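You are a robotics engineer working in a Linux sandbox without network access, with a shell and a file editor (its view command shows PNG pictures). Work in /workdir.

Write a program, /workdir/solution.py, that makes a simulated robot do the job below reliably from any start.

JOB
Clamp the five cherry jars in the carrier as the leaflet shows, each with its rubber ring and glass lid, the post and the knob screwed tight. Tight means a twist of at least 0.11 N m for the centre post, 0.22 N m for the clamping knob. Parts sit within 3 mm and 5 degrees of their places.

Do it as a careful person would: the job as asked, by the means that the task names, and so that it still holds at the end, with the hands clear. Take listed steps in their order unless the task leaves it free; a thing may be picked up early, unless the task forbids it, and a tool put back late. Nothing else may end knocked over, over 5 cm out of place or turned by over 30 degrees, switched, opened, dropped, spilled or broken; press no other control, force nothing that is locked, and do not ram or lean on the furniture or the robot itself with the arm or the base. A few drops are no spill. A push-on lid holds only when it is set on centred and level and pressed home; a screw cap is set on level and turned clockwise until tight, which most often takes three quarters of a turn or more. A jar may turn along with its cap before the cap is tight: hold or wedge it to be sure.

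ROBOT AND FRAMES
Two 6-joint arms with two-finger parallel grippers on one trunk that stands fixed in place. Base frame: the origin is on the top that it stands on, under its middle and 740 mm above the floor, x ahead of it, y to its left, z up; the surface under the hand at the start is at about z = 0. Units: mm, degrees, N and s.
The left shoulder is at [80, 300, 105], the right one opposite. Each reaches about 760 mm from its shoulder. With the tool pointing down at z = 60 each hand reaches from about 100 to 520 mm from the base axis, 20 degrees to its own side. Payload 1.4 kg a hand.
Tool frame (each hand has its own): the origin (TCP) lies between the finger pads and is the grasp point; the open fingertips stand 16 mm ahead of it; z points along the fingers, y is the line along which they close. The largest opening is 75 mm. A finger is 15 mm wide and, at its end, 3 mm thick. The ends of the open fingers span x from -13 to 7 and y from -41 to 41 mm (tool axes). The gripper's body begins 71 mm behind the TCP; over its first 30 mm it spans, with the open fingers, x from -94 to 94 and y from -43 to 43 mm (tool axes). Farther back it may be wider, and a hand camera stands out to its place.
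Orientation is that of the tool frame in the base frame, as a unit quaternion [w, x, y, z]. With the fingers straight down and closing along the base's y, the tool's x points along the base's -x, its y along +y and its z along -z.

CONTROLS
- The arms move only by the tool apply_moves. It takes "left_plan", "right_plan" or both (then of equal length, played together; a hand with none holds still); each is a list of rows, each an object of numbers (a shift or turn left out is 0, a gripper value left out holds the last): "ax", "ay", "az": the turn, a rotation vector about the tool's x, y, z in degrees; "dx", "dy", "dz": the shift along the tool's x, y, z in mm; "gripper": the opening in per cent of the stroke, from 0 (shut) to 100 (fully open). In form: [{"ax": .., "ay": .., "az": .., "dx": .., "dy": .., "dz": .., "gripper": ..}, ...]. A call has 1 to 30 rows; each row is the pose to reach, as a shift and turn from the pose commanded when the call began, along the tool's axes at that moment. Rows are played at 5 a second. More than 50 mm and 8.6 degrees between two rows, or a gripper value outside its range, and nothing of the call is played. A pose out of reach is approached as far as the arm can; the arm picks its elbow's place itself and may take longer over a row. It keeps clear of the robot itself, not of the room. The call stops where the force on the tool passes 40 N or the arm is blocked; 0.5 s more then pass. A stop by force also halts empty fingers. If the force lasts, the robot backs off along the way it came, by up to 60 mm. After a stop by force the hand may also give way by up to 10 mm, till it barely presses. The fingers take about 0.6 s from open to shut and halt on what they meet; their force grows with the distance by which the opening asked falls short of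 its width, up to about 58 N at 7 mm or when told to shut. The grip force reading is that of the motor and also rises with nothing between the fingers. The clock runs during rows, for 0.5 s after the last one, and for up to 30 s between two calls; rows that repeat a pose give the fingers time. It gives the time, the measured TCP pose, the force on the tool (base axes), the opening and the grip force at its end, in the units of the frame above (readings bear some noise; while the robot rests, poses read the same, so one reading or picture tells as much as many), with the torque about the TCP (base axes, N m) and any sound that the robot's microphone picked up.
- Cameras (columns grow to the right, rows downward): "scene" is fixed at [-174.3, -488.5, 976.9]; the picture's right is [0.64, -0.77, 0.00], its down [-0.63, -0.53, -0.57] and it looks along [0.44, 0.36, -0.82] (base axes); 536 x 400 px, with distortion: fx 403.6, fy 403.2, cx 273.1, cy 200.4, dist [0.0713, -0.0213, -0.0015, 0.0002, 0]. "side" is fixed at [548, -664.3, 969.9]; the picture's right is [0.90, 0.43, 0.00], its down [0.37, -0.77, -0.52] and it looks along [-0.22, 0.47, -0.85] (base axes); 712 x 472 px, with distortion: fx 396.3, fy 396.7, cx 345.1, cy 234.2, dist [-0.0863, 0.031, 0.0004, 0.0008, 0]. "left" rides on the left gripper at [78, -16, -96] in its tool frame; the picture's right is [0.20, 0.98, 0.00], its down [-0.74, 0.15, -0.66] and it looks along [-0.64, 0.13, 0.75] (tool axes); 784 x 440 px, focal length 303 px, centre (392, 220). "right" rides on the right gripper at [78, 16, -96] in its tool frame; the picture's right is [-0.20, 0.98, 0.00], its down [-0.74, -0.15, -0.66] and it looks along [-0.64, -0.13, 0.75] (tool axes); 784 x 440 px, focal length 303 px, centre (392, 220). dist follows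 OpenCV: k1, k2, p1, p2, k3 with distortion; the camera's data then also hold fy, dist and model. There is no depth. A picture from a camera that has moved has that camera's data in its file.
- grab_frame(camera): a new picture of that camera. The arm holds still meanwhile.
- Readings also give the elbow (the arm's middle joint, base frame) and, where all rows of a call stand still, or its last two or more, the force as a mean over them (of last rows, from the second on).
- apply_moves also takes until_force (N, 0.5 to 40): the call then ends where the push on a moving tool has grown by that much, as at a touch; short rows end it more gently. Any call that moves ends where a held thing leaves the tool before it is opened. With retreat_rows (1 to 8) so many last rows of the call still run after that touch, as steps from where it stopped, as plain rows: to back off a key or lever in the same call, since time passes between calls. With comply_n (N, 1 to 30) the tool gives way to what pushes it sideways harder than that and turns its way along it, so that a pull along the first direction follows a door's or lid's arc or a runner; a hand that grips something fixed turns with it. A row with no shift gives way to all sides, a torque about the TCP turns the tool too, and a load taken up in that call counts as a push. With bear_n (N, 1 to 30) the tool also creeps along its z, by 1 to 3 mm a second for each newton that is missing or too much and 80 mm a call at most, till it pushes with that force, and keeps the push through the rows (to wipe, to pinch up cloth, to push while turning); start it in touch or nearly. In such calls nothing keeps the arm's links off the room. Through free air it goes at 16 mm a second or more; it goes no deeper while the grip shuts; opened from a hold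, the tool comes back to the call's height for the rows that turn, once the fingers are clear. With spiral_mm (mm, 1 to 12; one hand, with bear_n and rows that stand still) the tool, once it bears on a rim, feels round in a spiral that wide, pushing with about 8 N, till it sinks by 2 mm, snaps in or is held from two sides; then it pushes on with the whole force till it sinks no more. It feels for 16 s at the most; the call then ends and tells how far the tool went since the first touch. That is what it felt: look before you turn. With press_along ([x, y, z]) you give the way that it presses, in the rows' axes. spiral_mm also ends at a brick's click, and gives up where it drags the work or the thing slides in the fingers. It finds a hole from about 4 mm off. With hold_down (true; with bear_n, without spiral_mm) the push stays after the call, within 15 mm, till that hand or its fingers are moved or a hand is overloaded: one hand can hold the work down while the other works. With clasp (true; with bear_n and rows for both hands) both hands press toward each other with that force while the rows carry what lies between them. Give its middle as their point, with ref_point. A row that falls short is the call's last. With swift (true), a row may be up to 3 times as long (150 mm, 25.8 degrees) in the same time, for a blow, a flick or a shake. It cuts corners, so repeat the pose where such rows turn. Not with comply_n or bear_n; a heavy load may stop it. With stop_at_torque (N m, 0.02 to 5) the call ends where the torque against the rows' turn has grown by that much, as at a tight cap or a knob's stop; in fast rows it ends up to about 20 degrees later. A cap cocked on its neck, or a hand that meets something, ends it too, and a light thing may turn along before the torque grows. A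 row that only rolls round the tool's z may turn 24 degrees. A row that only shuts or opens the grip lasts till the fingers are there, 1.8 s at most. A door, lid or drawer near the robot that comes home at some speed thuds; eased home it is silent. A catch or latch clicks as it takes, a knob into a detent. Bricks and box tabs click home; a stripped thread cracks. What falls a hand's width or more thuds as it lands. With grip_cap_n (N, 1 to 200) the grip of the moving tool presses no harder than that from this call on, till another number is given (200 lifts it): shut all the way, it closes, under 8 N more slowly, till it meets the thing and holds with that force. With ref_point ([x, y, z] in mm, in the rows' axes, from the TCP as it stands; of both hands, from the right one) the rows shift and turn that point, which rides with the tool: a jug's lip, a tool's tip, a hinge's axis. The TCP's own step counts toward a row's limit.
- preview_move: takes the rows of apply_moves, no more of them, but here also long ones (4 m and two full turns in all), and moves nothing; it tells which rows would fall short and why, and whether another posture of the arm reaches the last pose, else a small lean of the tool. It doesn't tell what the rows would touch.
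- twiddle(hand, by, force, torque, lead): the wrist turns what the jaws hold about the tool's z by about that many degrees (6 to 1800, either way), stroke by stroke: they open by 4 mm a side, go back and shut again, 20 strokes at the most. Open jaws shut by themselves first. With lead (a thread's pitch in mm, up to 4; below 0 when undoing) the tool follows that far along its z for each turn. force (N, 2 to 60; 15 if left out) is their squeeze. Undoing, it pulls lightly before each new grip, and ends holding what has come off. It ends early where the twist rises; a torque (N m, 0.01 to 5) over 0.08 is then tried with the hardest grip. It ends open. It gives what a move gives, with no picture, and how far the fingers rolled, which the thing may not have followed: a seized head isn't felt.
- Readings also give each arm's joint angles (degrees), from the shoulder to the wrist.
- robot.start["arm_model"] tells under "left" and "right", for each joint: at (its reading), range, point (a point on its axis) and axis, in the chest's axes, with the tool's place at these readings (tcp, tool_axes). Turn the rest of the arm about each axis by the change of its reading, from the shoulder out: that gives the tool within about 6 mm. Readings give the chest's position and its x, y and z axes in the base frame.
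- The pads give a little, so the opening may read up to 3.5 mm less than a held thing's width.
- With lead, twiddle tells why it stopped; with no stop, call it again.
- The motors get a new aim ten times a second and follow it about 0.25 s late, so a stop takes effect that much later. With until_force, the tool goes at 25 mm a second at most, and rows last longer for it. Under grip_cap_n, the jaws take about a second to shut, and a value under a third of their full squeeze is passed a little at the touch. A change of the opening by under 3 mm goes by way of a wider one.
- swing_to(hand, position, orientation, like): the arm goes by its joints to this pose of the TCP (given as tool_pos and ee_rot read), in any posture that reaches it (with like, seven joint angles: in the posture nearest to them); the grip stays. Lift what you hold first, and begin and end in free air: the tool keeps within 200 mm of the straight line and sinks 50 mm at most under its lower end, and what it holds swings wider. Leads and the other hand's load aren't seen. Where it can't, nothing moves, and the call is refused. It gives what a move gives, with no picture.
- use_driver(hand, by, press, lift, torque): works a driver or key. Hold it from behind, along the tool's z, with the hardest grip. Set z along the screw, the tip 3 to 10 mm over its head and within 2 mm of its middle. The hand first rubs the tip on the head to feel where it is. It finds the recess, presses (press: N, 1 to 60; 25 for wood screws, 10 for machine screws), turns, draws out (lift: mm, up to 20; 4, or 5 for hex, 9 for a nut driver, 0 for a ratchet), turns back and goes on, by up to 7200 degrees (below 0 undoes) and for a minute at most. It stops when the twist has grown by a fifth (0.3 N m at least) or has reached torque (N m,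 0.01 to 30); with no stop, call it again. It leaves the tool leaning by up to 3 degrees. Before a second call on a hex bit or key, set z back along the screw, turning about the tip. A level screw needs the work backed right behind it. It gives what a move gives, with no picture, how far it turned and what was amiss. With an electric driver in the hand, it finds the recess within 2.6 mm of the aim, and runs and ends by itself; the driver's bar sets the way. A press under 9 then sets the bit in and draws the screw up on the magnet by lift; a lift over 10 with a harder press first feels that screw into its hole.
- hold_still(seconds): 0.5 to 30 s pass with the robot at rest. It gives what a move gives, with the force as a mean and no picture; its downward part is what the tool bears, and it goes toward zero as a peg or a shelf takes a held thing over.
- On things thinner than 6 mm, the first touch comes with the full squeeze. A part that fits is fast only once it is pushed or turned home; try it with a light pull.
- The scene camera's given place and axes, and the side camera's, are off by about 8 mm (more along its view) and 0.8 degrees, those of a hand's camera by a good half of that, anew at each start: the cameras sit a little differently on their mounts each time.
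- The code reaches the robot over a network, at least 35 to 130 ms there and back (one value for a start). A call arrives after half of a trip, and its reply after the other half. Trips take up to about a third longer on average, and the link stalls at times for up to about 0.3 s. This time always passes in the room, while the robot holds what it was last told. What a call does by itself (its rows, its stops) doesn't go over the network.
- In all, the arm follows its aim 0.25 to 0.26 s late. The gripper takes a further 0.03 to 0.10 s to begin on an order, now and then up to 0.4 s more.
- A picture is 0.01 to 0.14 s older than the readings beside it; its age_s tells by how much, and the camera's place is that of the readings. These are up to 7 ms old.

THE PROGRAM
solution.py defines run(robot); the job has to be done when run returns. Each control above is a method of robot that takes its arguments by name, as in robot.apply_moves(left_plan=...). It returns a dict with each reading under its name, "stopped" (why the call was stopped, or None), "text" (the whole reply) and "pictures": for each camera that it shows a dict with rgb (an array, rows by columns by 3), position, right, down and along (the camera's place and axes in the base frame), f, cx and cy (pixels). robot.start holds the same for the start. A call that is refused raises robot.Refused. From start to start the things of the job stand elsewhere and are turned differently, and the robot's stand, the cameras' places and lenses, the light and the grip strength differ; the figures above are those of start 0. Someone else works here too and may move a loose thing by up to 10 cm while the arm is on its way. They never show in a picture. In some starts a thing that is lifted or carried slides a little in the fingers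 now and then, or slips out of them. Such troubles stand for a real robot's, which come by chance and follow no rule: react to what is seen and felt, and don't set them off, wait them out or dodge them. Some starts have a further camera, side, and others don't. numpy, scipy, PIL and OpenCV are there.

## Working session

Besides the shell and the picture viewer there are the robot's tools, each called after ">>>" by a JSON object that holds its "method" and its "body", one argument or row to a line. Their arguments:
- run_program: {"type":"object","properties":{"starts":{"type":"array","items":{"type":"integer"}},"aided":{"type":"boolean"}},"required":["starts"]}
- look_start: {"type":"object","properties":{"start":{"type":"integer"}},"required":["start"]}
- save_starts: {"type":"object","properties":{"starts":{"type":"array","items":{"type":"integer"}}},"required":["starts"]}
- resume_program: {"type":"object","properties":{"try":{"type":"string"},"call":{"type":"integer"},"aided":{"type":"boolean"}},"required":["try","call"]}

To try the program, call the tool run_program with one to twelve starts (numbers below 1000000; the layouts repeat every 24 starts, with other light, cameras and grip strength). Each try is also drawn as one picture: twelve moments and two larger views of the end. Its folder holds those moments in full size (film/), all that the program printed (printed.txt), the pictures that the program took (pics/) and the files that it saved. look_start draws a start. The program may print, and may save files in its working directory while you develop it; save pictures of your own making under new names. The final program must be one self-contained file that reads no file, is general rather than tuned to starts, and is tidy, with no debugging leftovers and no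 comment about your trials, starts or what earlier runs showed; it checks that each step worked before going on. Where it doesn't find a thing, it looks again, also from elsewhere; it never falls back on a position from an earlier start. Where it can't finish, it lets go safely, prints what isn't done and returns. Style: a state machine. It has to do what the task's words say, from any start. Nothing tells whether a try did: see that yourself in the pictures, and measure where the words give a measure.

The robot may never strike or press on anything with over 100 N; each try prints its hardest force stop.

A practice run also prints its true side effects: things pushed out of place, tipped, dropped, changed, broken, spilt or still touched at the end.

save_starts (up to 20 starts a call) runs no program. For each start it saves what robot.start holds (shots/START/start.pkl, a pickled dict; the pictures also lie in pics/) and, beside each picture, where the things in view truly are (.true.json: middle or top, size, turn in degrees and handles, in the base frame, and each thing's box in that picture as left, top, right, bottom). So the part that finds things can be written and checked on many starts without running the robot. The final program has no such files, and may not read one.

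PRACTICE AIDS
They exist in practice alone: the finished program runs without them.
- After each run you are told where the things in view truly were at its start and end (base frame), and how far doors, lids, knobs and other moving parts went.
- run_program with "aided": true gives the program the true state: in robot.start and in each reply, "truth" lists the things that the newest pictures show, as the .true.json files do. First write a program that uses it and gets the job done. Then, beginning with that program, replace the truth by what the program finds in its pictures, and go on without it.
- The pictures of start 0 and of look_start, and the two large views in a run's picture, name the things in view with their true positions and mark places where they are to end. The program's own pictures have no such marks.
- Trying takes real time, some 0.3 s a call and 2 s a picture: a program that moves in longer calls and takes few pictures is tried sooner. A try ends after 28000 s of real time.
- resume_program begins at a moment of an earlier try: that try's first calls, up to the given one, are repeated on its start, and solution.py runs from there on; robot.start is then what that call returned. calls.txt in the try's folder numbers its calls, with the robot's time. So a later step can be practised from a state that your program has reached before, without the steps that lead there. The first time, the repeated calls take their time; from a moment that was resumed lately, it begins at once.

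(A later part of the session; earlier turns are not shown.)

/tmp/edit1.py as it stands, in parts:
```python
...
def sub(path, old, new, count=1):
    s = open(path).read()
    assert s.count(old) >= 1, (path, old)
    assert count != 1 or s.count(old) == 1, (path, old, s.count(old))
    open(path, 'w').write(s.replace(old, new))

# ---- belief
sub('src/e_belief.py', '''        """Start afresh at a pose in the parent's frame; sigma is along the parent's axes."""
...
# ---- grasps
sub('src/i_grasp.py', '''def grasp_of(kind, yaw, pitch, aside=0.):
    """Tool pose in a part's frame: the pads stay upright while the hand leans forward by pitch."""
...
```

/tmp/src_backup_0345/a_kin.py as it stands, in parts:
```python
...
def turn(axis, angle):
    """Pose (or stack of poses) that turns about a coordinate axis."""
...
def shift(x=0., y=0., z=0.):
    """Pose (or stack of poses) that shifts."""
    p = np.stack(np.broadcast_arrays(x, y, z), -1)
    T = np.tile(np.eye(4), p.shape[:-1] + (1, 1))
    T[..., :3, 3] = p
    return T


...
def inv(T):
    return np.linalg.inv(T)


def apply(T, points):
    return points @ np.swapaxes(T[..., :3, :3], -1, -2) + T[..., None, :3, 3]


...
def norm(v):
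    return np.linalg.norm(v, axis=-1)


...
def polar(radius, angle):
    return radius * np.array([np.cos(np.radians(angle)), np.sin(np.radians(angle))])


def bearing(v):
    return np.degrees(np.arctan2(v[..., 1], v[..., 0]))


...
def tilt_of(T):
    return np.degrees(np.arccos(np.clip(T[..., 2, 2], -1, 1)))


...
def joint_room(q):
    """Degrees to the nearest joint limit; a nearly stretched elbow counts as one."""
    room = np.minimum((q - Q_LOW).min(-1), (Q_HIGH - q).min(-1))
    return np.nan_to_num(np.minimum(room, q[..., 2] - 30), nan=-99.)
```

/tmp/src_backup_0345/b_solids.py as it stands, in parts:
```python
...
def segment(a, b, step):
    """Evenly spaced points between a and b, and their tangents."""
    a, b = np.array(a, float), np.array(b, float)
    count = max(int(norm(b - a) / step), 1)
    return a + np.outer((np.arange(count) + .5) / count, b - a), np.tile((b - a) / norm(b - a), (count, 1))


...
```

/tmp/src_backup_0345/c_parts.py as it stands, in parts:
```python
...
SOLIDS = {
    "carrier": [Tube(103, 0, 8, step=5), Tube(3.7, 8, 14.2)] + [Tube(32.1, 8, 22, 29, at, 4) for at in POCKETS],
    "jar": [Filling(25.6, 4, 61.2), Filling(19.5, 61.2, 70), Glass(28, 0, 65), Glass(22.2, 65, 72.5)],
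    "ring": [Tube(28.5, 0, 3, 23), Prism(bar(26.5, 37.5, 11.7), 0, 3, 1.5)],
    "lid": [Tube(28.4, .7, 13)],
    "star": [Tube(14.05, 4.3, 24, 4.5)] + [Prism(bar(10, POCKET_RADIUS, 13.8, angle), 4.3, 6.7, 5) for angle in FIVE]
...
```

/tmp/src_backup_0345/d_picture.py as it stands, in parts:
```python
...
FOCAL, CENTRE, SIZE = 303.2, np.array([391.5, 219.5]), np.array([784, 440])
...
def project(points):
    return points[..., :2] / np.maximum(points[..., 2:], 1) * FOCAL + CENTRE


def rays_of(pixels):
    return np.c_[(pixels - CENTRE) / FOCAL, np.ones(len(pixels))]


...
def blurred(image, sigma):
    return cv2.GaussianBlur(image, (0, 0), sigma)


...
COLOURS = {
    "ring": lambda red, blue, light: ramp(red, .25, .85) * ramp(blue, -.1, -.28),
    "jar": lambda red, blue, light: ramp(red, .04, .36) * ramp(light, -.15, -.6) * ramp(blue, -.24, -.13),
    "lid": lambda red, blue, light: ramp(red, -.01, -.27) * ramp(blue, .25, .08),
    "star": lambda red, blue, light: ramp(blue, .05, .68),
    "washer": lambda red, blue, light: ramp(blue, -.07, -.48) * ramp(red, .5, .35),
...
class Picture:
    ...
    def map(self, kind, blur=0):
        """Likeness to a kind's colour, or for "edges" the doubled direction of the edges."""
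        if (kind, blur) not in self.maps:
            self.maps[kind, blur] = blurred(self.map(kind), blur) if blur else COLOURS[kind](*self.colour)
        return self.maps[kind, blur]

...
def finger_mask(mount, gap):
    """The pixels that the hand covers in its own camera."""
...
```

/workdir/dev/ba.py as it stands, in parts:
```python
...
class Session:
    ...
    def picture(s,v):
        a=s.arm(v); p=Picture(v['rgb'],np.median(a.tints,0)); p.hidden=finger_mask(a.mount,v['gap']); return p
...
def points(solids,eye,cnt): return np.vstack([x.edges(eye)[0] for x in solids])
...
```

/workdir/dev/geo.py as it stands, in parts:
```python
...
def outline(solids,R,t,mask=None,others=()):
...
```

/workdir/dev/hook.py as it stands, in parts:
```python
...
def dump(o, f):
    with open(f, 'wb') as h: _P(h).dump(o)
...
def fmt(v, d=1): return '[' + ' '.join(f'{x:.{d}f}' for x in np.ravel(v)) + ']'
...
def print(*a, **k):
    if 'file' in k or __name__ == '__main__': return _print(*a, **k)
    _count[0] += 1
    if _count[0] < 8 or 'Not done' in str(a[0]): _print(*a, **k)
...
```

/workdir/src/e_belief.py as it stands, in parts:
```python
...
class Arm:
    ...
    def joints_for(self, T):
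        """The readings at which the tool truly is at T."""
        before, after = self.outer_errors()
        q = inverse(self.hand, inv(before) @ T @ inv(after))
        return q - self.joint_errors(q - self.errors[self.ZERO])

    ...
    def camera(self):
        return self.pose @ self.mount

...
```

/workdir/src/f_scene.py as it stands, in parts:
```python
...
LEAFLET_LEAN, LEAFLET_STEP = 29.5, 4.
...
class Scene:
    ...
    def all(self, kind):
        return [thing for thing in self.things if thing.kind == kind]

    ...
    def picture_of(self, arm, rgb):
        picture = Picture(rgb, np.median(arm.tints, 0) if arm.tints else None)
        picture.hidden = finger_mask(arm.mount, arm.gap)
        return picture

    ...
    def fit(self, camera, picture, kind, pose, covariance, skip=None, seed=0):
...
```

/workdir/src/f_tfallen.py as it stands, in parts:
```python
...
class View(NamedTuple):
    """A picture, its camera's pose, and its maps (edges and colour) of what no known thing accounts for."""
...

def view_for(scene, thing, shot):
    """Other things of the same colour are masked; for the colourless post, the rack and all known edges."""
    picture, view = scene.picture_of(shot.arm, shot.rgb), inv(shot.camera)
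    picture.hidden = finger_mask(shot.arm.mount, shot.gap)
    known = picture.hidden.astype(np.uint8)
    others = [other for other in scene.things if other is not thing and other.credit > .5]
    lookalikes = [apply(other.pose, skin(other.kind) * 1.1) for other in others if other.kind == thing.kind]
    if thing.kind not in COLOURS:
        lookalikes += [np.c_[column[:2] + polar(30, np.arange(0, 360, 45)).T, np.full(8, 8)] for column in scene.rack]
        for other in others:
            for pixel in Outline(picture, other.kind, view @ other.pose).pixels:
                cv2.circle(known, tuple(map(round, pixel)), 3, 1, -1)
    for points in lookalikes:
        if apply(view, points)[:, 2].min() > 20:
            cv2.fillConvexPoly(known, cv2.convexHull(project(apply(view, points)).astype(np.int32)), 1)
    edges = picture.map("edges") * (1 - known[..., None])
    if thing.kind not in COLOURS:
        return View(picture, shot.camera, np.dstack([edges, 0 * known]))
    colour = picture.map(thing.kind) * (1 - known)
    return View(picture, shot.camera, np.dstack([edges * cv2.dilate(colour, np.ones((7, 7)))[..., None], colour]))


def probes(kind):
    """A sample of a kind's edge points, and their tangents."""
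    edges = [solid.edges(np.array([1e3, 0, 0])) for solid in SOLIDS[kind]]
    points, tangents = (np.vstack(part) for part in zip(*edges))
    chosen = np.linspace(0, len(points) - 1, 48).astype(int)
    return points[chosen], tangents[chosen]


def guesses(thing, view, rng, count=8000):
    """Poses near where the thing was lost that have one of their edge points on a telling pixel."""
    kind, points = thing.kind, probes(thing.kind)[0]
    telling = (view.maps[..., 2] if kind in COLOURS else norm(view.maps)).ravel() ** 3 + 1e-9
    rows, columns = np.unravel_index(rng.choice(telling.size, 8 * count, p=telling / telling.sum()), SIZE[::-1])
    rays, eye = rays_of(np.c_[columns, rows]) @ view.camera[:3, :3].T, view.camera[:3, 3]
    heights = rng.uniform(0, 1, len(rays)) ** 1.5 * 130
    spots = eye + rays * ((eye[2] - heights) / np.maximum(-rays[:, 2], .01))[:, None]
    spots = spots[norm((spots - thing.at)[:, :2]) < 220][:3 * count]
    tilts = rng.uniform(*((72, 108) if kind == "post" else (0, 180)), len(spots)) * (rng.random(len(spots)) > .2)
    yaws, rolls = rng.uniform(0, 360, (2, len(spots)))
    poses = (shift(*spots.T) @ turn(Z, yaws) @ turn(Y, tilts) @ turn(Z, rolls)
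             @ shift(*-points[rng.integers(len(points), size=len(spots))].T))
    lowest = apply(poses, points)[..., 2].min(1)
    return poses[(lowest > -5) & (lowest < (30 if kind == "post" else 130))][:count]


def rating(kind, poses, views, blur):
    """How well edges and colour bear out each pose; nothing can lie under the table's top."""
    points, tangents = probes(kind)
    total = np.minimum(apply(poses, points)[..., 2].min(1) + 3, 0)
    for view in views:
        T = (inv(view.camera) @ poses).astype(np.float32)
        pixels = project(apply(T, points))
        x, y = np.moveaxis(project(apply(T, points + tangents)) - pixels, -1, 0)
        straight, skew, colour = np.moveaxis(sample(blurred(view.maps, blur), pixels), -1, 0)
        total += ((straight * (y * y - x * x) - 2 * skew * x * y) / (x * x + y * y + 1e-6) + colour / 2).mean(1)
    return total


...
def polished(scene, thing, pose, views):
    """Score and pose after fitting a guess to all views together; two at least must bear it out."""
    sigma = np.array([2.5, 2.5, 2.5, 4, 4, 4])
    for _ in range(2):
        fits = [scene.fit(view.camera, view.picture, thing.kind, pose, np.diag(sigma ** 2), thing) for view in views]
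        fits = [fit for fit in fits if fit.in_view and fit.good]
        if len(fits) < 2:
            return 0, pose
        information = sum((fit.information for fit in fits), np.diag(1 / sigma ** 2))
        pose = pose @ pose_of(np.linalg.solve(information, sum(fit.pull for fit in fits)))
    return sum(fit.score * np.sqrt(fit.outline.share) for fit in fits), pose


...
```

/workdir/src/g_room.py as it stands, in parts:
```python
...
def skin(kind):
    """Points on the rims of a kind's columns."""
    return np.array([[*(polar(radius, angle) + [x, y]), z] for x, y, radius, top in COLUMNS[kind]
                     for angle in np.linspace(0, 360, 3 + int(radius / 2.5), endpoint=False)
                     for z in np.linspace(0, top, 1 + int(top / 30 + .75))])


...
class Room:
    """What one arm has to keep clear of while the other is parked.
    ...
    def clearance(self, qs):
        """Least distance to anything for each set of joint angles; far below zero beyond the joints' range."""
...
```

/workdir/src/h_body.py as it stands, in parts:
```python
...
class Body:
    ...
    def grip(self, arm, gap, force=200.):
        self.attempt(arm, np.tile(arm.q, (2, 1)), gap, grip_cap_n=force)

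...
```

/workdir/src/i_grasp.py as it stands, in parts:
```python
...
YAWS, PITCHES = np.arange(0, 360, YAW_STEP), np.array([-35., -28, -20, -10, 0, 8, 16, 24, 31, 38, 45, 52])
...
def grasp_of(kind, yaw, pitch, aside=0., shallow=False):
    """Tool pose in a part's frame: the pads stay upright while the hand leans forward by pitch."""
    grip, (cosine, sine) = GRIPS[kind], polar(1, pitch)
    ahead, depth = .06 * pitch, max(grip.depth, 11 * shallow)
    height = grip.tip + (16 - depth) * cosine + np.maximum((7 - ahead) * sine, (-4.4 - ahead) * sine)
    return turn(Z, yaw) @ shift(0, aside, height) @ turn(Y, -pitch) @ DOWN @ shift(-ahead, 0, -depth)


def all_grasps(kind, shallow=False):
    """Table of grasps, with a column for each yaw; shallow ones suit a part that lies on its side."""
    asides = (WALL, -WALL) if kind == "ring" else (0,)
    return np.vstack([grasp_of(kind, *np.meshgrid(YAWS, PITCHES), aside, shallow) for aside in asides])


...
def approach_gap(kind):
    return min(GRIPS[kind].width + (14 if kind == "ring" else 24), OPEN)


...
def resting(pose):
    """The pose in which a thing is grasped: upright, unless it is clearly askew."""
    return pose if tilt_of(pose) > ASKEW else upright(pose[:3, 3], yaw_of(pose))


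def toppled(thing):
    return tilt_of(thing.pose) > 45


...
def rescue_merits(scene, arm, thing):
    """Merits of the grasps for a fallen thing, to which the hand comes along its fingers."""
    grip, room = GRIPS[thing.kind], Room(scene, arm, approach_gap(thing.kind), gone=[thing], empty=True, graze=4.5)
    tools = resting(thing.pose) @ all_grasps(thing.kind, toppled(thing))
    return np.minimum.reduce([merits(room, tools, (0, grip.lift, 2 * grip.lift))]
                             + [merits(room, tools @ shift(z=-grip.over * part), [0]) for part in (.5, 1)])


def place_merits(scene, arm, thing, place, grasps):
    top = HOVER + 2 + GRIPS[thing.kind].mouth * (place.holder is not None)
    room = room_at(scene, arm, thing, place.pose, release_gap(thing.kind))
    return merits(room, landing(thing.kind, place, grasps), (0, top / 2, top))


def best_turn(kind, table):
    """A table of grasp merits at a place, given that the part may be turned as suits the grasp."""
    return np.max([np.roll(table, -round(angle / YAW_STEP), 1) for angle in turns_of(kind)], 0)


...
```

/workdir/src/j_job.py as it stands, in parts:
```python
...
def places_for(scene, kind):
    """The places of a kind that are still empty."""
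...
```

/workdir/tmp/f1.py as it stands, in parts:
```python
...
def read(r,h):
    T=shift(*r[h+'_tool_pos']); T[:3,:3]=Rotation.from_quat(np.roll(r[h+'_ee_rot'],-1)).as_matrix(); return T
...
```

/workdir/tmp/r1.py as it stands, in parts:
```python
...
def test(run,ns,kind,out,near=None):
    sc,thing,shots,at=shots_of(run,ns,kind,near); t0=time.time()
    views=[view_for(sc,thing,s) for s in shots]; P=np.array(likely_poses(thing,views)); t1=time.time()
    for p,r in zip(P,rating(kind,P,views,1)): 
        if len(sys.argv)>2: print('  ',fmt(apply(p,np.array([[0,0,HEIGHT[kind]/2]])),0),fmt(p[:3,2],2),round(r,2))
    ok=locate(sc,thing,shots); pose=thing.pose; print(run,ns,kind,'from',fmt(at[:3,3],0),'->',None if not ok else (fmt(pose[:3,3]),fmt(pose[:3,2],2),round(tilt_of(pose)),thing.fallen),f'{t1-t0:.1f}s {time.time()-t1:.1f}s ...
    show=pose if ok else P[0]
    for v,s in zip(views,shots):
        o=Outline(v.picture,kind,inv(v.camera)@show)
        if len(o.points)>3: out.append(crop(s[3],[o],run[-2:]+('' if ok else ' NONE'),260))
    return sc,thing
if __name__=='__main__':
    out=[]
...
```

```bash
cd /workdir; cat > /tmp/edit3.py <<'EOF'
F='src/f_tfallen.py'
s=open(F).read()
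a=s.index('def guesses'); b=s.index('def rating')
s=s[:a]+'''def guesses(thing, view, rng, count=8000):
    """Poses near where the thing was lost that have one of their edges along an edge in the picture."""
    kind, (points, tangents), eye = thing.kind, probes(thing.kind), view.camera[:3, 3]
    edges = blurred(view.maps[..., :2], 1 if kind in COLOURS else 3)
    telling = norm(edges).ravel().astype(float) ** 3 + 1e-12
    rows, columns = np.unravel_index(rng.choice(telling.size, 10 * count, p=telling / telling.sum()), SIZE[::-1])
    pixels, along = np.c_[columns, rows], polar(1, bearing(edges[rows, columns]) / 2 + 90).T
    rays, onward = (rays_of(at) @ view.camera[:3, :3].T for at in (pixels, pixels + along))
    heights = rng.uniform(0, 1, len(rays)) ** 1.5 * 130
    spots = eye + rays * ((eye[2] - heights) / np.maximum(-rays[:, 2], .01))[:, None]
    near = np.flatnonzero(norm((spots - thing.at)[:, :2]) < rng.uniform(120, 260, len(spots)))[:3 * count]
    spots, planes, probe = spots[near], np.cross(rays, onward)[near], rng.integers(len(points), size=len(near))
    tilts = rng.uniform(*((72, 108) if kind == "post" else (0, 180)), len(near)) * (rng.random(len(near)) > .2)
    leaning = turn(Y, tilts) @ turn(Z, rng.uniform(0, 360, len(near)))
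    edge = (leaning[:, :3, :3] @ tangents[probe, :, None])[..., 0]
    cosines = -planes[:, 2] * edge[:, 2] / (norm(planes[:, :2]) * norm(edge[:, :2]) + 1e-12)
    yaws = bearing(planes) - bearing(edge) + np.degrees(np.arccos(np.clip(cosines, -1, 1))) * rng.choice((-1, 1), len(near))
    poses = shift(*spots.T) @ turn(Z, yaws) @ leaning @ shift(*-points[probe].T)
    lowest = apply(poses, points)[..., 2].min(1)
    return poses[(lowest > -5) & (lowest < (30 if kind == "post" else 130))][:count]


'''+s[b:]
open(F,'w').write(s)
EOF
python /tmp/edit3.py
cat >> tmp/r1.py <<'EOF'
EOF
python - <<'EOF'
s=open('/workdir/tmp/r1.py').read()
s=s.replace("""fmt(p[:3,2],2),round(r,2))""","""fmt(p[:3,2],2),round(r,2),round(polished(sc,thing,p,views)[0],2),[(round(f.edge,2),round(f.agreement,2),round(f.outline.share,1)) for q in [polished(sc,thing,p,views)[1]] for v in views for f in [sc.fit(v.camera,v.picture,kind,q,np.diag(np.array([1,1,1,2,2,2.])**2),thing)] if f.in_view])""").replace("round(f.edge,2),round(f.agreement,2),round(f.outline.share,1)","f'{f.edge:.2f} {f.agreement:.2f} {f.outline.share:.1f}'")
open('/workdir/tmp/r1.py','w').write(s)
EOF
timeout 500 python tmp/r1.py "[('025_start48',[67,69,71,73],'post'),('025_start48',[69,71,73],'post'),('025_start48',[73,75,77],'post',(304,-48)),('025_start53',[695,697,699,702],'star'),('025_start68',[510,536,538,541],'ring')]" v
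```

```text
   [545 -157 22] [0.34 -0.88 -0.33] 0.95 2.11 ['0.62 0.54 1.0', '0.57 0.37 1.0']
   [451 163 13] [0.28 0.95 -0.09] 0.91 1.81 ['0.07 0.03 0.9', '0.57 0.41 1.0', '0.50 0.33 1.0']
   [531 -129 35] [-0.36 0.87 0.35] 0.89 0 ['0.58 0.55 0.8', '0.54 0.48 1.0']
   [457 180 13] [0.32 0.93 -0.17] 0.87 0 ['0.06 0.03 1.0', '0.57 0.46 1.0', '0.43 0.28 1.0']
   [543 -135 24] [-0.44 0.83 0.34] 0.87 2.23 ['0.61 0.59 0.9', '0.58 0.46 1.0']
   [165 -159 24] [0.81 0.53 0.25] 0.85 0 ['0.33 0.22 1.0', '0.41 0.26 1.0']
   [540 -151 30] [0.29 -0.94 -0.21] 0.85 2.19 ['0.63 0.43 0.9', '0.60 0.46 1.0']
   [555 -134 18] [-0.15 0.97 0.17] 0.84 1.77 ['0.45 0.31 0.8', '0.48 0.44 1.0']
   [105 -32 45] [-0.55 0.53 -0.64] 0.83 0 ['0.42 0.41 0.8', '0.67 0.27 0.9', '0.12 0.01 0.4']
   [526 -185 31] [0.43 -0.87 -0.27] 0.84 0 ['0.60 0.59 1.0', '0.35 0.23 1.0']
025_start48 [67, 69, 71, 73] post from [305 -49 0] -> ('[536.6 -93.1 29.9]', '[0.21 -0.95 -0.22]', 102, True) 1.8s 5.2s
   no plan
   [548 -159 18] [0.29 -0.91 -0.28] 0.94 2.02 ['0.54 0.37 0.9', '0.61 0.51 1.0']
   [540 -105 26] [-0.31 0.91 0.27] 0.88 0 ['0.78 0.66 0.6', '0.52 0.35 1.0']
   [540 -111 31] [-0.35 0.88 0.32] 0.86 1.75 ['0.54 0.51 0.8', '0.52 0.41 1.0']
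   [556 -172 16] [0.38 -0.88 -0.27] 0.85 1.86 ['0.44 0.41 1.0', '0.58 0.43 1.0']
   [531 -184 27] [0.26 -0.94 -0.24] 0.85 2.15 ['0.56 0.39 1.0', '0.59 0.50 1.0']
   [530 -156 31] [-0.37 0.87 0.32] 0.81 0 ['0.53 0.65 1.0', '0.41 0.29 1.0']
   [549 99 21] [0.37 0.91 -0.21] 0.79 0 ['0.55 0.34 0.8', '0.44 0.37 0.8']
   [526 91 38] [0.44 0.84 -0.31] 0.8 0 ['0.59 0.41 0.9', '0.53 0.57 1.0']
   [457 180 10] [0.30 0.95 -0.11] 0.79 0 ['0.55 0.33 1.0', '0.50 0.37 0.9']
   [446 142 24] [0.40 0.86 -0.33] 0.78 0 ['0.55 0.34 1.0', '0.28 0.31 1.0']
025_start48 [69, 71, 73] post from [305 -49 0] -> ('[536.6 -130.6 29.6]', '[0.16 -0.97 -0.18]', 100, True) 1.3s 4.7s
   no plan
   [562 -175 12] [0.21 -0.96 -0.17] 0.97 2.19 ['0.60 0.52 1.0', '0.52 0.51 1.0']
   [549 -97 17] [-0.19 0.97 0.13] 0.96 0 ['0.54 0.23 0.9', '0.50 0.37 1.0']
   [532 -101 34] [-0.50 -0.72 0.47] 0.93 1.75 ['0.52 0.45 0.9', '0.56 0.36 1.0']
   [552 -133 16] [-0.12 0.99 0.10] 0.93 0 ['0.48 0.30 1.0', '0.44 0.42 1.0']
   [518 -133 51] [-0.48 0.75 0.46] 0.91 1.98 ['0.50 0.39 1.0', '0.46 0.54 1.0']
   [527 -128 38] [0.37 -0.84 -0.38] 0.89 1.96 ['0.59 0.51 1.0', '0.52 0.36 1.0']
   [518 -102 49] [-0.47 0.75 0.47] 0.89 1.96 ['0.52 0.39 1.0', '0.45 0.43 1.0']
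   [525 -178 37] [0.49 -0.72 -0.50] 0.88 0 ['0.46 0.39 1.0', '0.55 0.58 1.0']
   [538 -83 27] [-0.11 0.99 0.08] 0.88 2.11 ['0.61 0.54 0.9', '0.55 0.43 1.0']
   [509 -117 57] [-0.38 0.85 0.38] 0.87 0 ['0.46 0.26 1.0', '0.49 0.42 1.0']
025_start48 [73, 75, 77] post from [305 -49 0] -> ('[553.8 -112.4 20.8]', '[0.21 -0.96 -0.20]', 101, True) 1.3s 4.7s
   no plan
   [368 -186 20] [0.02 -0.12 0.99] 1.51 2.34 ['0.70 0.74 0.8', '0.68 0.65 0.6']
   [366 -187 22] [-0.06 -0.19 0.98] 1.47 2.35 ['0.70 0.75 0.8', '0.69 0.67 0.6']
   [365 -186 26] [-0.05 -0.16 0.99] 1.44 2.34 ['0.70 0.75 0.8', '0.69 0.65 0.6']
   [369 -186 22] [0.05 -0.14 0.99] 1.47 2.33 ['0.70 0.75 0.8', '0.68 0.65 0.6']
   [370 -185 15] [0.03 -0.05 1.00] 1.38 2.33 ['0.70 0.75 0.8', '0.68 0.65 0.6']
   [372 -187 16] [-0.03 -0.10 0.99] 1.33 2.34 ['0.70 0.76 0.8', '0.69 0.66 0.6']
   [365 -186 29] [-0.06 -0.16 0.99] 1.36 2.34 ['0.70 0.74 0.8', '0.68 0.65 0.6']
   [372 -185 12] [0.03 -0.05 1.00] 1.29 2.34 ['0.70 0.76 0.8', '0.68 0.65 0.6']
   [372 -185 12] [-0.00 0.02 1.00] 1.25 2.33 ['0.70 0.74 0.8', '0.68 0.65 0.6']
   [373 -185 11] [0.04 -0.01 1.00] 1.26 2.34 ['0.70 0.75 0.8', '0.68 0.64 0.6']
025_start53 [695, 697, 699, 702] star from [331 -150 0] -> ('[367.1 -183.7 12.1]', '[-0.04 -0.18 0.98]', 10, True) 1.9s 11.2s
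   plan 0.67 right pitch 16 tool z [-0.03 0.43 -0.90] y [-0.97 -0.24 -0.08] direct 0.9s
   [350 137 58] [0.83 0.48 0.28] 2.62 4.12 ['0.58 0.63 0.8', '0.51 0.52 0.7', '0.71 0.64 0.5', '0.72 0.48 0.9']
   [349 136 65] [-0.82 -0.45 -0.35] 2.62 4.1 ['0.60 0.46 0.9', '0.52 0.52 0.7', '0.72 0.64 0.5', '0.62 0.56 0.9']
   [349 132 69] [-0.82 -0.46 -0.33] 2.6 3.57 ['0.62 0.48 0.9', '0.53 0.55 0.7', '0.57 0.50 0.5', '0.70 0.45 0.9']
   [349 137 62] [-0.83 -0.45 -0.34] 2.7 3.9 ['0.62 0.42 0.9', '0.46 0.50 0.7', '0.71 0.68 0.5', '0.64 0.56 0.9']
   [354 134 57] [0.81 0.49 0.32] 2.54 3.97 ['0.60 0.48 0.9', '0.53 0.52 0.7', '0.67 0.64 0.5', '0.75 0.52 0.9']
   [351 137 61] [0.82 0.46 0.35] 2.51 4.32 ['0.68 0.83 0.7', '0.78 0.75 0.7', '0.85 0.82 0.4', '0.67 0.50 0.8']
   [350 140 59] [-0.83 -0.43 -0.35] 2.48 4.1 ['0.51 0.75 0.8', '0.58 0.50 0.7', '0.85 0.86 0.3', '0.70 0.46 0.8']
   [349 132 72] [-0.82 -0.44 -0.36] 2.48 3.63 ['0.63 0.46 0.9', '0.53 0.57 0.7', '0.56 0.49 0.5', '0.71 0.44 0.9']
   [354 140 52] [0.83 0.43 0.36] 2.46 4.42 ['0.67 0.83 0.7', '0.78 0.72 0.7', '0.84 0.84 0.4', '0.63 0.64 0.8']
   [356 133 53] [-0.82 -0.49 -0.31] 2.42 4.1 ['0.58 0.65 0.8', '0.58 0.57 0.7', '0.71 0.63 0.5', '0.71 0.60 0.9']
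025_start68 [510, 536, 538, 541] ring from [331 130 0] -> ('[345.5 136.0 60.7]', '[0.87 0.44 0.21]', 78, True) 2.0s 11.0s
   plan 0.04 left pitch 45 tool z [-0.29 -0.75 -0.60] y [-0.15 0.65 -0.74] SPOT 4.7s
```

```bash
cd /workdir; sed -i 's/rng.uniform(120, 260, len(spots))/rng.uniform(80, 130, len(spots))/' src/f_tfallen.py; timeout 500 python tmp/r1.py "[('025_start48',[67,69,71,73],'post'),('025_start48',[69,71,73],'post'),('025_start48',[73,75,77],'post',(304,-48))]" v
```

```text
   [368 -78 30] [0.90 -0.44 0.08] 0.91 4.25 ['0.97 0.98 0.5', '0.68 0.78 1.0', '0.72 0.78 1.0']
   [161 -162 31] [-0.79 -0.46 -0.40] 0.83 0 ['0.30 0.18 1.0', '0.50 0.21 1.0']
   [175 -155 27] [0.81 0.52 0.28] 0.77 0 ['0.30 0.16 1.0', '0.44 0.22 1.0']
   [186 -147 40] [0.80 0.51 0.33] 0.77 0 ['0.29 0.20 1.0', '0.44 0.24 1.0']
   [194 -142 50] [0.82 0.44 0.37] 0.77 0 ['0.30 0.19 1.0', '0.42 0.19 1.0']
   [228 -197 48] [0.59 0.73 0.35] 0.74 0 ['0.30 0.19 0.9', '-0.00 0.00 0.2', '0.46 0.20 1.0']
   [230 -194 20] [0.54 0.81 0.23] 0.73 0 ['0.28 0.09 1.0', '0.47 0.24 1.0']
   [367 21 19] [-0.67 0.74 0.02] 0.72 0 ['0.47 0.25 0.8', '0.29 0.23 0.9', '0.46 0.27 0.9']
   [374 8 20] [-0.49 0.84 -0.23] 0.69 0 ['0.41 0.28 0.8', '0.31 0.23 0.9', '0.41 0.29 0.9']
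   [346 -77 71] [-0.11 -0.01 0.99] 0.69 0 ['0.57 0.44 0.9', '0.14 0.17 0.7', '0.39 0.29 1.0']
025_start48 [67, 69, 71, 73] post from [305 -49 0] -> ('[310.2 -50.9 26.7]', '[0.90 -0.44 -0.01]', 91, True) 1.9s 5.6s
   no plan
   [399 -51 18] [-0.16 -0.97 0.16] 0.58 0 ['0.28 0.20 0.9', '0.48 0.23 0.4', '0.28 0.30 0.6']
   [265 -137 74] [-0.03 0.29 0.96] 0.58 0 ['0.24 0.12 0.9', '0.43 0.27 1.0']
   [397 -16 19] [0.02 0.97 -0.26] 0.56 0 ['0.32 0.26 0.9', '0.50 0.26 0.6', '0.37 0.30 0.4']
   [307 -148 25] [0.91 -0.15 -0.38] 0.56 0 ['0.35 0.27 0.9', '0.37 0.20 1.0']
   [357 -78 67] [-0.86 0.17 0.48] 0.57 0 ['0.50 0.42 1.0', '0.24 0.23 1.0']
   [388 -52 43] [-0.16 -0.93 0.34] 0.54 0 ['0.17 0.21 0.9', '0.41 0.27 0.6', '0.26 0.31 0.6']
   [384 -13 40] [-0.09 0.97 -0.23] 0.53 0 ['0.29 0.15 0.9', '0.32 0.20 0.8', '0.30 0.23 0.3']
   [379 4 21] [-0.24 0.91 -0.33] 0.53 0 ['0.31 0.26 0.9', '0.40 0.26 0.9']
   [358 17 26] [0.91 -0.32 -0.27] 0.52 0 ['0.50 0.34 1.0', '0.39 0.28 1.0']
   [382 -71 26] [-0.89 0.42 0.20] 0.51 0 ['0.38 0.28 1.0', '0.18 0.18 1.0']
025_start48 [69, 71, 73] post from [305 -49 0] -> None 1.4s 4.2s
   [367 -76 27] [0.87 -0.42 0.26] 0.56 2.4 ['0.71 0.70 1.0', '0.79 0.79 1.0']
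   [365 -79 37] [0.91 -0.41 -0.03] 0.53 3.04 ['0.72 0.81 1.0', '0.79 0.78 0.9']
   [392 -52 34] [0.50 0.71 -0.50] 0.54 0 ['0.42 0.39 0.6', '0.37 0.36 1.0']
   [226 -202 13] [0.60 0.80 -0.02] 0.53 0 ['0.40 0.21 1.0', '0.18 0.06 1.0']
   [306 -56 81] [-0.03 -0.08 1.00] 0.5 0 ['0.29 0.43 1.0', '0.25 0.31 0.9']
   [223 -203 33] [-0.58 -0.76 -0.30] 0.46 0 ['0.52 0.28 0.9', '0.15 0.08 1.0']
   [371 -68 23] [0.94 -0.31 0.14] 0.47 3.04 ['0.72 0.80 1.0', '0.79 0.78 0.9']
   [218 -125 90] [0.04 0.10 0.99] 0.46 0 ['0.35 0.11 1.0', '0.14 0.08 1.0']
   [183 -139 10] [0.80 0.58 -0.14] 0.46 0 ['0.33 0.15 0.8', '0.19 0.13 0.8']
   [231 -193 24] [-0.57 -0.81 -0.11] 0.46 0 ['0.46 0.23 1.0', '0.19 0.13 1.0']
025_start48 [73, 75, 77] post from [305 -49 0] -> ('[310.4 -50.6 25.5]', '[0.90 -0.44 -0.00]', 90, True) 1.2s 4.3s
   no plan
```

View /workdir/tmp/a.png

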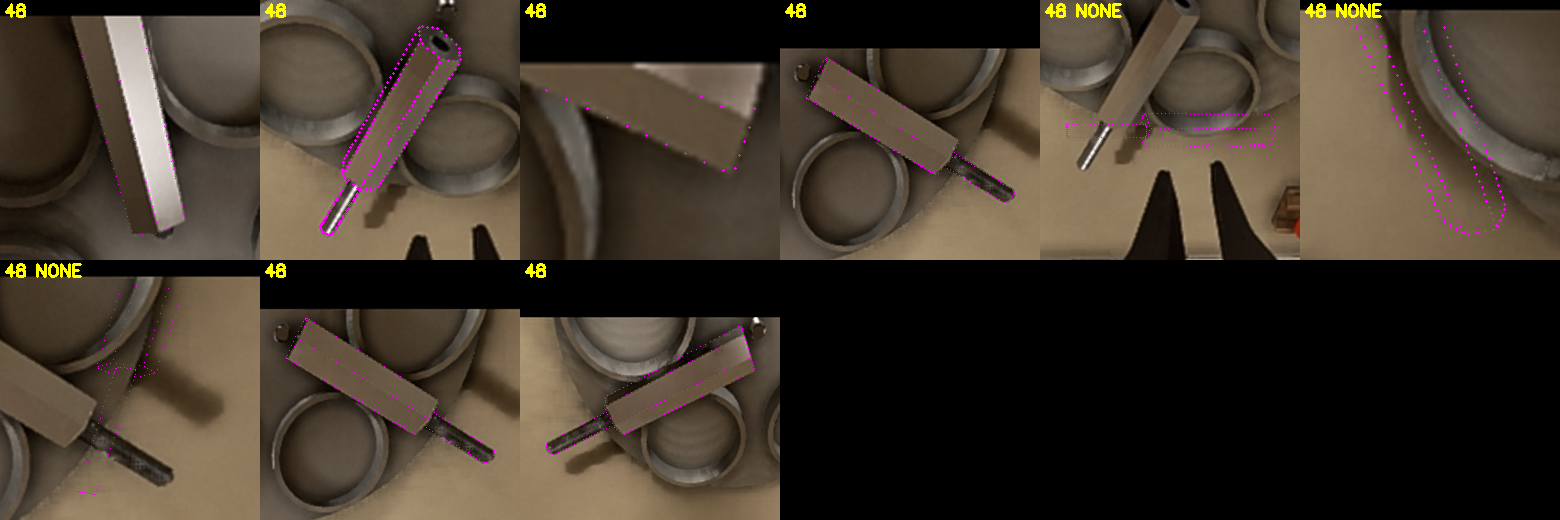

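```bash
cd /workdir; cat > /tmp/edit4.py <<'EOF'
exec(open('/tmp/edit1.py').read().split('# ---- belief')[0])
F='src/f_tfallen.py'
s=open(F).read()
a=s.index('def view_for'); b=s.index('def guesses')
s=s[:a]+'''def view_for(scene, thing, shot):
    picture, view = scene.picture_of(shot.arm, shot.rgb), inv(shot.camera)
    picture.hidden = finger_mask(shot.arm.mount, shot.gap)
    known = picture.hidden.astype(np.uint8)
    lookalikes = [apply(other.pose, skin(other.kind) * 1.1) for other in scene.all(thing.kind)
                  if other is not thing and other.credit > .5]
    if thing.kind == "post":
        lookalikes += [np.c_[column[:2] + polar(30, np.arange(0, 360, 45)).T, np.full(8, 8)] for column in scene.rack]
        lookalikes += [apply(scene.leaflet @ turn(Y, LEAFLET_LEAN) @ shift(0, y, z), np.array([[0, i, j] for i in (-35, 35) for j in (-35, 35)]))
                       for y in range(-190, 191, 63) for z in range(25, 300, 63)]
    for points in lookalikes:
        if apply(view, points)[:, 2].min() > 20:
            cv2.fillConvexPoly(known, cv2.convexHull(project(apply(view, points)).astype(np.int32)), 1)
    edges = picture.map("edges") * (1 - known[..., None])
    if thing.kind not in COLOURS:
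        return View(picture, shot.camera, np.dstack([edges, 0 * known]))
    colour = picture.map(thing.kind) * (1 - known)
    return View(picture, shot.camera, np.dstack([edges * cv2.dilate(colour, np.ones((7, 7)))[..., None], colour]))


def probes(kind):
    """A sample of a kind's edge points as seen from along its x, and their tangents."""
    if kind == "post":
        edges = [segment([0, side * radius, low], [0, side * radius, high], 2)
                 for side in (1, -1) for radius, low, high in ((9.9, 0, 79), (3.65, 79, 124))]
        edges += [segment([0, -9, z], [0, 9, z], 2) for z in (0, 79)]
    else:
        edges = [solid.edges(np.array([1e3, 0, 0])) for solid in SOLIDS[kind]]
    points, tangents = (np.vstack(part) for part in zip(*edges))
    chosen = np.linspace(0, len(points) - 1, 48).astype(int)
    return points[chosen], tangents[chosen]


'''+s[b:]
s=s.replace('''        T = (inv(view.camera) @ poses).astype(np.float32)
''','''        T = inv(view.camera) @ poses
        if kind not in ("ring", "star"):
            T = T @ turn(Z, bearing(inv(T)[:, :3, 3]))
''').replace("rng.uniform(80, 130, len(spots))","rng.uniform(100, 240, len(spots))")
s=s.replace('''    sigma = np.array([2.5, 2.5, 2.5, 4, 4, 4])
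    for _ in range(2):
''','''    sigma = np.array([2.5, 2.5, 2.5, 4, 4, 15 if thing.kind == "post" else 4])
    for strict in (False, thing.kind not in COLOURS):
''').replace("if fit.in_view and fit.good]","if fit.in_view and fit.good and fit.agreement > .6 * strict]")
open(F,'w').write(s)
EOF
python /tmp/edit4.py;  timeout 500 python tmp/r1.py "[('025_start48',[67,69,71,73],'post'),('025_start48',[69,71,73],'post'),('025_start48',[73,75,77],'post',(304,-48))]" v
```

```text
   [359 -75 29] [0.89 -0.45 0.08] 1.54 4.25 ['0.97 0.98 0.5', '0.68 0.78 1.0', '0.72 0.80 1.0']
   [367 23 9] [0.74 -0.66 0.08] 1.4 0 ['0.42 0.21 0.7', '0.36 0.23 0.5', '0.33 0.23 0.6']
   [373 8 16] [-0.74 0.65 0.17] 1.28 0 ['0.50 0.31 0.7', '0.35 0.37 0.7', '0.39 0.28 0.8']
   [369 8 21] [-0.73 0.67 0.14] 1.28 0 ['0.41 0.26 0.7', '0.37 0.33 0.9', '0.39 0.30 0.9']
   [371 20 9] [-0.57 0.80 -0.16] 1.27 0 ['0.55 0.28 0.7', '0.38 0.20 0.8', '0.44 0.33 0.7']
   [381 -84 16] [0.89 -0.42 -0.19] 1.28 3.64 ['0.89 0.70 0.4', '0.69 0.70 1.0', '0.76 0.77 1.0']
   [353 39 3] [0.83 -0.55 -0.01] 1.22 0 ['0.30 0.16 0.6', '0.30 0.11 0.5', '0.28 0.28 0.5']
   [382 9 7] [-0.60 0.80 -0.07] 1.23 0 ['0.53 0.26 0.6', '0.29 0.40 0.6', '0.31 0.21 0.7']
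   [350 35 13] [0.81 -0.58 0.07] 1.15 0 ['0.27 0.13 0.9', '0.44 0.30 0.9', '0.29 0.12 0.9']
   [347 -75 70] [-0.15 -0.05 0.99] 1.14 0 ['0.63 0.37 0.8', '0.21 0.18 0.9', '0.11 0.24 0.5', '0.08 0.25 0.9']
025_start48 [67, 69, 71, 73] post from [305 -49 0] -> ('[310.2 -50.9 26.7]', '[0.90 -0.44 -0.01]', 91, True) 2.0s 6.2s
   no plan
   [368 -79 24] [0.89 -0.45 -0.03] 1.38 2.9 ['0.68 0.78 1.0', '0.72 0.79 1.0']
   [364 -79 36] [0.90 -0.41 -0.12] 1.16 2.9 ['0.67 0.77 1.0', '0.71 0.79 1.0']
   [363 21 14] [0.85 -0.52 -0.12] 0.95 0 ['0.48 0.30 0.8', '0.39 0.26 0.9']
   [368 9 22] [-0.53 0.83 -0.17] 0.94 0 ['0.36 0.35 0.9', '0.40 0.27 1.0']
   [302 -138 18] [0.93 -0.14 -0.35] 0.92 0 ['0.40 0.21 0.8', '0.42 0.26 1.0']
   [364 32 3] [0.77 -0.63 0.05] 0.91 0 ['0.42 0.31 0.6', '0.35 0.21 0.6']
   [374 17 9] [-0.62 0.78 -0.08] 0.88 0 ['0.26 0.28 0.7', '0.38 0.27 0.7']
   [278 -69 92] [0.02 0.03 1.00] 0.84 0 ['0.10 0.21 1.0', '0.19 0.23 0.5', '-0.04 0.11 1.0']
   [294 -133 39] [0.93 -0.13 -0.36] 0.83 0 ['0.36 0.26 0.9', '0.34 0.21 1.0']
   [448 160 22] [0.38 0.86 -0.35] 0.81 0 ['0.63 0.37 1.0', '0.42 0.33 1.0']
025_start48 [69, 71, 73] post from [305 -49 0] -> ('[309.9 -50.8 27.4]', '[0.90 -0.44 -0.01]', 91, True) 1.4s 4.2s
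   no plan
   [367 -79 28] [0.90 -0.43 -0.02] 1.28 3.03 ['0.72 0.81 1.0', '0.79 0.78 0.9']
   [371 -81 25] [0.90 -0.43 -0.03] 1.12 3.01 ['0.72 0.81 1.0', '0.79 0.78 0.9']
   [376 -91 37] [0.49 0.83 -0.27] 0.76 0 ['0.39 0.24 0.9', '0.31 0.32 0.8']
   [353 -72 32] [0.89 -0.44 -0.11] 0.77 2.85 ['0.72 0.79 1.0', '0.79 0.79 1.0']
   [195 -235 11] [-0.68 -0.70 -0.22] 0.72 0 ['0.52 0.21 1.0', '0.14 0.10 0.9']
   [192 -241 6] [-0.72 -0.69 -0.11] 0.75 0 ['0.54 0.22 1.0', '0.15 0.11 0.9']
   [385 -104 8] [0.42 0.90 0.08] 0.73 0 ['0.34 0.25 0.9', '0.29 0.32 0.4']
   [203 -221 4] [-0.65 -0.76 -0.02] 0.71 0 ['0.47 0.29 1.0', '0.18 0.08 0.8']
   [137 -283 13] [0.73 0.66 -0.16] 0.71 0 ['0.24 0.17 0.8', '0.15 0.18 0.8']
   [108 -207 19] [0.45 0.87 0.21] 0.72 0 ['0.27 0.24 1.0', '0.34 0.25 1.0']
025_start48 [73, 75, 77] post from [305 -49 0] -> ('[310.3 -50.7 26.1]', '[0.90 -0.44 -0.01]', 90, True) 1.4s 4.2s
   no plan
```

```bash
cd /workdir; cat > /tmp/edit5.py <<'EOF'
exec(open('/tmp/edit1.py').read().split('# ---- belief')[0])
G='src/i_grasp.py'
sub(G,"ahead, depth = .06 * pitch, max(grip.depth, 11 * shallow)","ahead, depth = (-1.5, 11) if shallow else (.06 * pitch, grip.depth)")
sub(G,"shallow ones suit a part that lies on its side","shallow ones suit a post that lies on its side")
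sub(G,"    return tilt_of(thing.pose) > 45","    return thing.kind == \"post\" and tilt_of(thing.pose) > 45")
EOF
python /tmp/edit5.py;  timeout 500 python tmp/r1.py "[('025_start48',[67,69,71,73],'post'),('025_start53',[695,697,699,702],'star'),('025_start68',[510,536,538,541],'ring')]"
```

```text
025_start48 [67, 69, 71, 73] post from [305 -49 0] -> ('[310.2 -50.9 26.7]', '[0.90 -0.44 -0.01]', 91, True) 2.0s 3.2s
   no plan
025_start53 [695, 697, 699, 702] star from [331 -150 0] -> ('[367.1 -183.7 12.1]', '[-0.04 -0.18 0.98]', 10, True) 1.9s 5.4s
   plan 0.67 right pitch 16 tool z [-0.03 0.43 -0.90] y [-0.97 -0.24 -0.08] direct 0.9s
025_start68 [510, 536, 538, 541] ring from [331 130 0] -> ('[345.2 134.6 67.1]', '[0.86 0.44 0.25]', 75, True) 1.9s 4.7s
   plan 0.031 left pitch 45 tool z [-0.27 -0.72 -0.65] y [-0.14 0.69 -0.71] SPOT 4.8s
```

```bash
cd /workdir; cat > tmp/r2.py <<'EOF'
exec(open('tmp/r1.py').read().split("if __name__")[0])
run,ns,kind=eval(sys.argv[1])
sc,thing=test(run,ns,kind,[])
for a in sc.arms.values(): a.held=None
dump((sc,sc.things.index(thing)),f'tmp/fallen_{kind}.pkl')
np.set_printoptions(linewidth=250)
for arm in sc.arms.values():
    t=rescue_merits(sc,arm,thing); print(arm.hand,'rescue',t.max(1))
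    room=Room(sc, arm, approach_gap(thing.kind), gone=[thing], empty=True, graze=4.5)
    tools = resting(thing.pose) @ all_grasps(thing.kind, toppled(thing))
    qs=arm.joints_for(tools.reshape(-1,4,4)); jr=joint_room(qs).reshape(tools.shape[:2]); cl=room.clearance(qs).reshape(jr.shape)
    for r in range(len(jr)):
        k=np.argmax(np.minimum(jr[r],cl[r])); print('  ',PITCHES[r%12],'joint room max',jr[r].max().round(),'best',YAWS[k].round(),jr[r,k].round(),cl[r,k].round(1),fmt(tools[r,k][:3,2],2))
    place=places_for(sc,kind)[0]
    print(' seats',best_turn(kind, place_merits(sc, arm, thing, place, all_grasps(kind))).max(1))
EOF
timeout 200 python tmp/r2.py "('025_start48',[67,69,71,73],'post')"
```

```text
025_start48 [67, 69, 71, 73] post from [305 -49 0] -> ('[310.2 -50.9 26.7]', '[0.90 -0.44 -0.01]', 91, True) 2.0s 3.1s
left rescue [0. 0. 0. 0. 0. 0. 0. 0. 0. 0. 0. 0.]
   -35.0 joint room max -99.0 best 0.0 -99.0 -99.0 [-0.95 -0.07 -0.29]
   -28.0 joint room max -99.0 best 0.0 -99.0 -99.0 [-0.97 0.03 -0.24]
   -20.0 joint room max -99.0 best 0.0 -99.0 -99.0 [-0.97 0.16 -0.17]
   -10.0 joint room max -99.0 best 0.0 -99.0 -99.0 [-0.95 0.30 -0.08]
   0.0 joint room max -99.0 best 0.0 -99.0 -99.0 [-0.90 0.44 0.01]
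   8.0 joint room max -99.0 best 0.0 -99.0 -99.0 [-0.83 0.54 0.08]
   16.0 joint room max -99.0 best 0.0 -99.0 -99.0 [-0.76 0.64 0.15]
   24.0 joint room max -99.0 best 0.0 -99.0 -99.0 [-0.66 0.71 0.22]
   31.0 joint room max -99.0 best 0.0 -99.0 -99.0 [-0.57 0.77 0.28]
   38.0 joint room max -99.0 best 0.0 -99.0 -99.0 [-0.47 0.82 0.33]
   45.0 joint room max -99.0 best 0.0 -99.0 -99.0 [-0.36 0.85 0.38]
   52.0 joint room max -99.0 best 0.0 -99.0 -99.0 [-0.25 0.87 0.42]
 seats [1.   1.   1.   0.99 0.97 0.99 1.   1.   1.   1.   1.   1.  ]
right rescue [0. 0. 0. 0. 0. 0. 0. 0. 0. 0. 0. 0.]
   -35.0 joint room max -12.0 best 0.0 -99.0 -99.0 [-0.95 -0.07 -0.29]
   -28.0 joint room max -17.0 best 0.0 -99.0 -99.0 [-0.97 0.03 -0.24]
   -20.0 joint room max -26.0 best 0.0 -99.0 -99.0 [-0.97 0.16 -0.17]
   -10.0 joint room max -39.0 best 0.0 -99.0 -99.0 [-0.95 0.30 -0.08]
   0.0 joint room max -50.0 best 0.0 -99.0 -99.0 [-0.90 0.44 0.01]
   8.0 joint room max -65.0 best 0.0 -99.0 -99.0 [-0.83 0.54 0.08]
   16.0 joint room max -99.0 best 0.0 -99.0 -99.0 [-0.76 0.64 0.15]
   24.0 joint room max -27.0 best 0.0 -79.0 -99.0 [-0.66 0.71 0.22]
   31.0 joint room max -13.0 best 0.0 -77.0 -99.0 [-0.57 0.77 0.28]
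   38.0 joint room max 2.0 best 274.0 1.0 -20.8 [-0.55 0.67 -0.49]
   45.0 joint room max 18.0 best 252.0 2.0 -2.5 [-0.57 0.46 -0.68]
   52.0 joint room max 30.0 best 245.0 4.0 0.2 [-0.52 0.35 -0.78]
 seats [1.   1.   1.   1.   0.99 1.   1.   1.   1.   1.   1.   1.  ]
```

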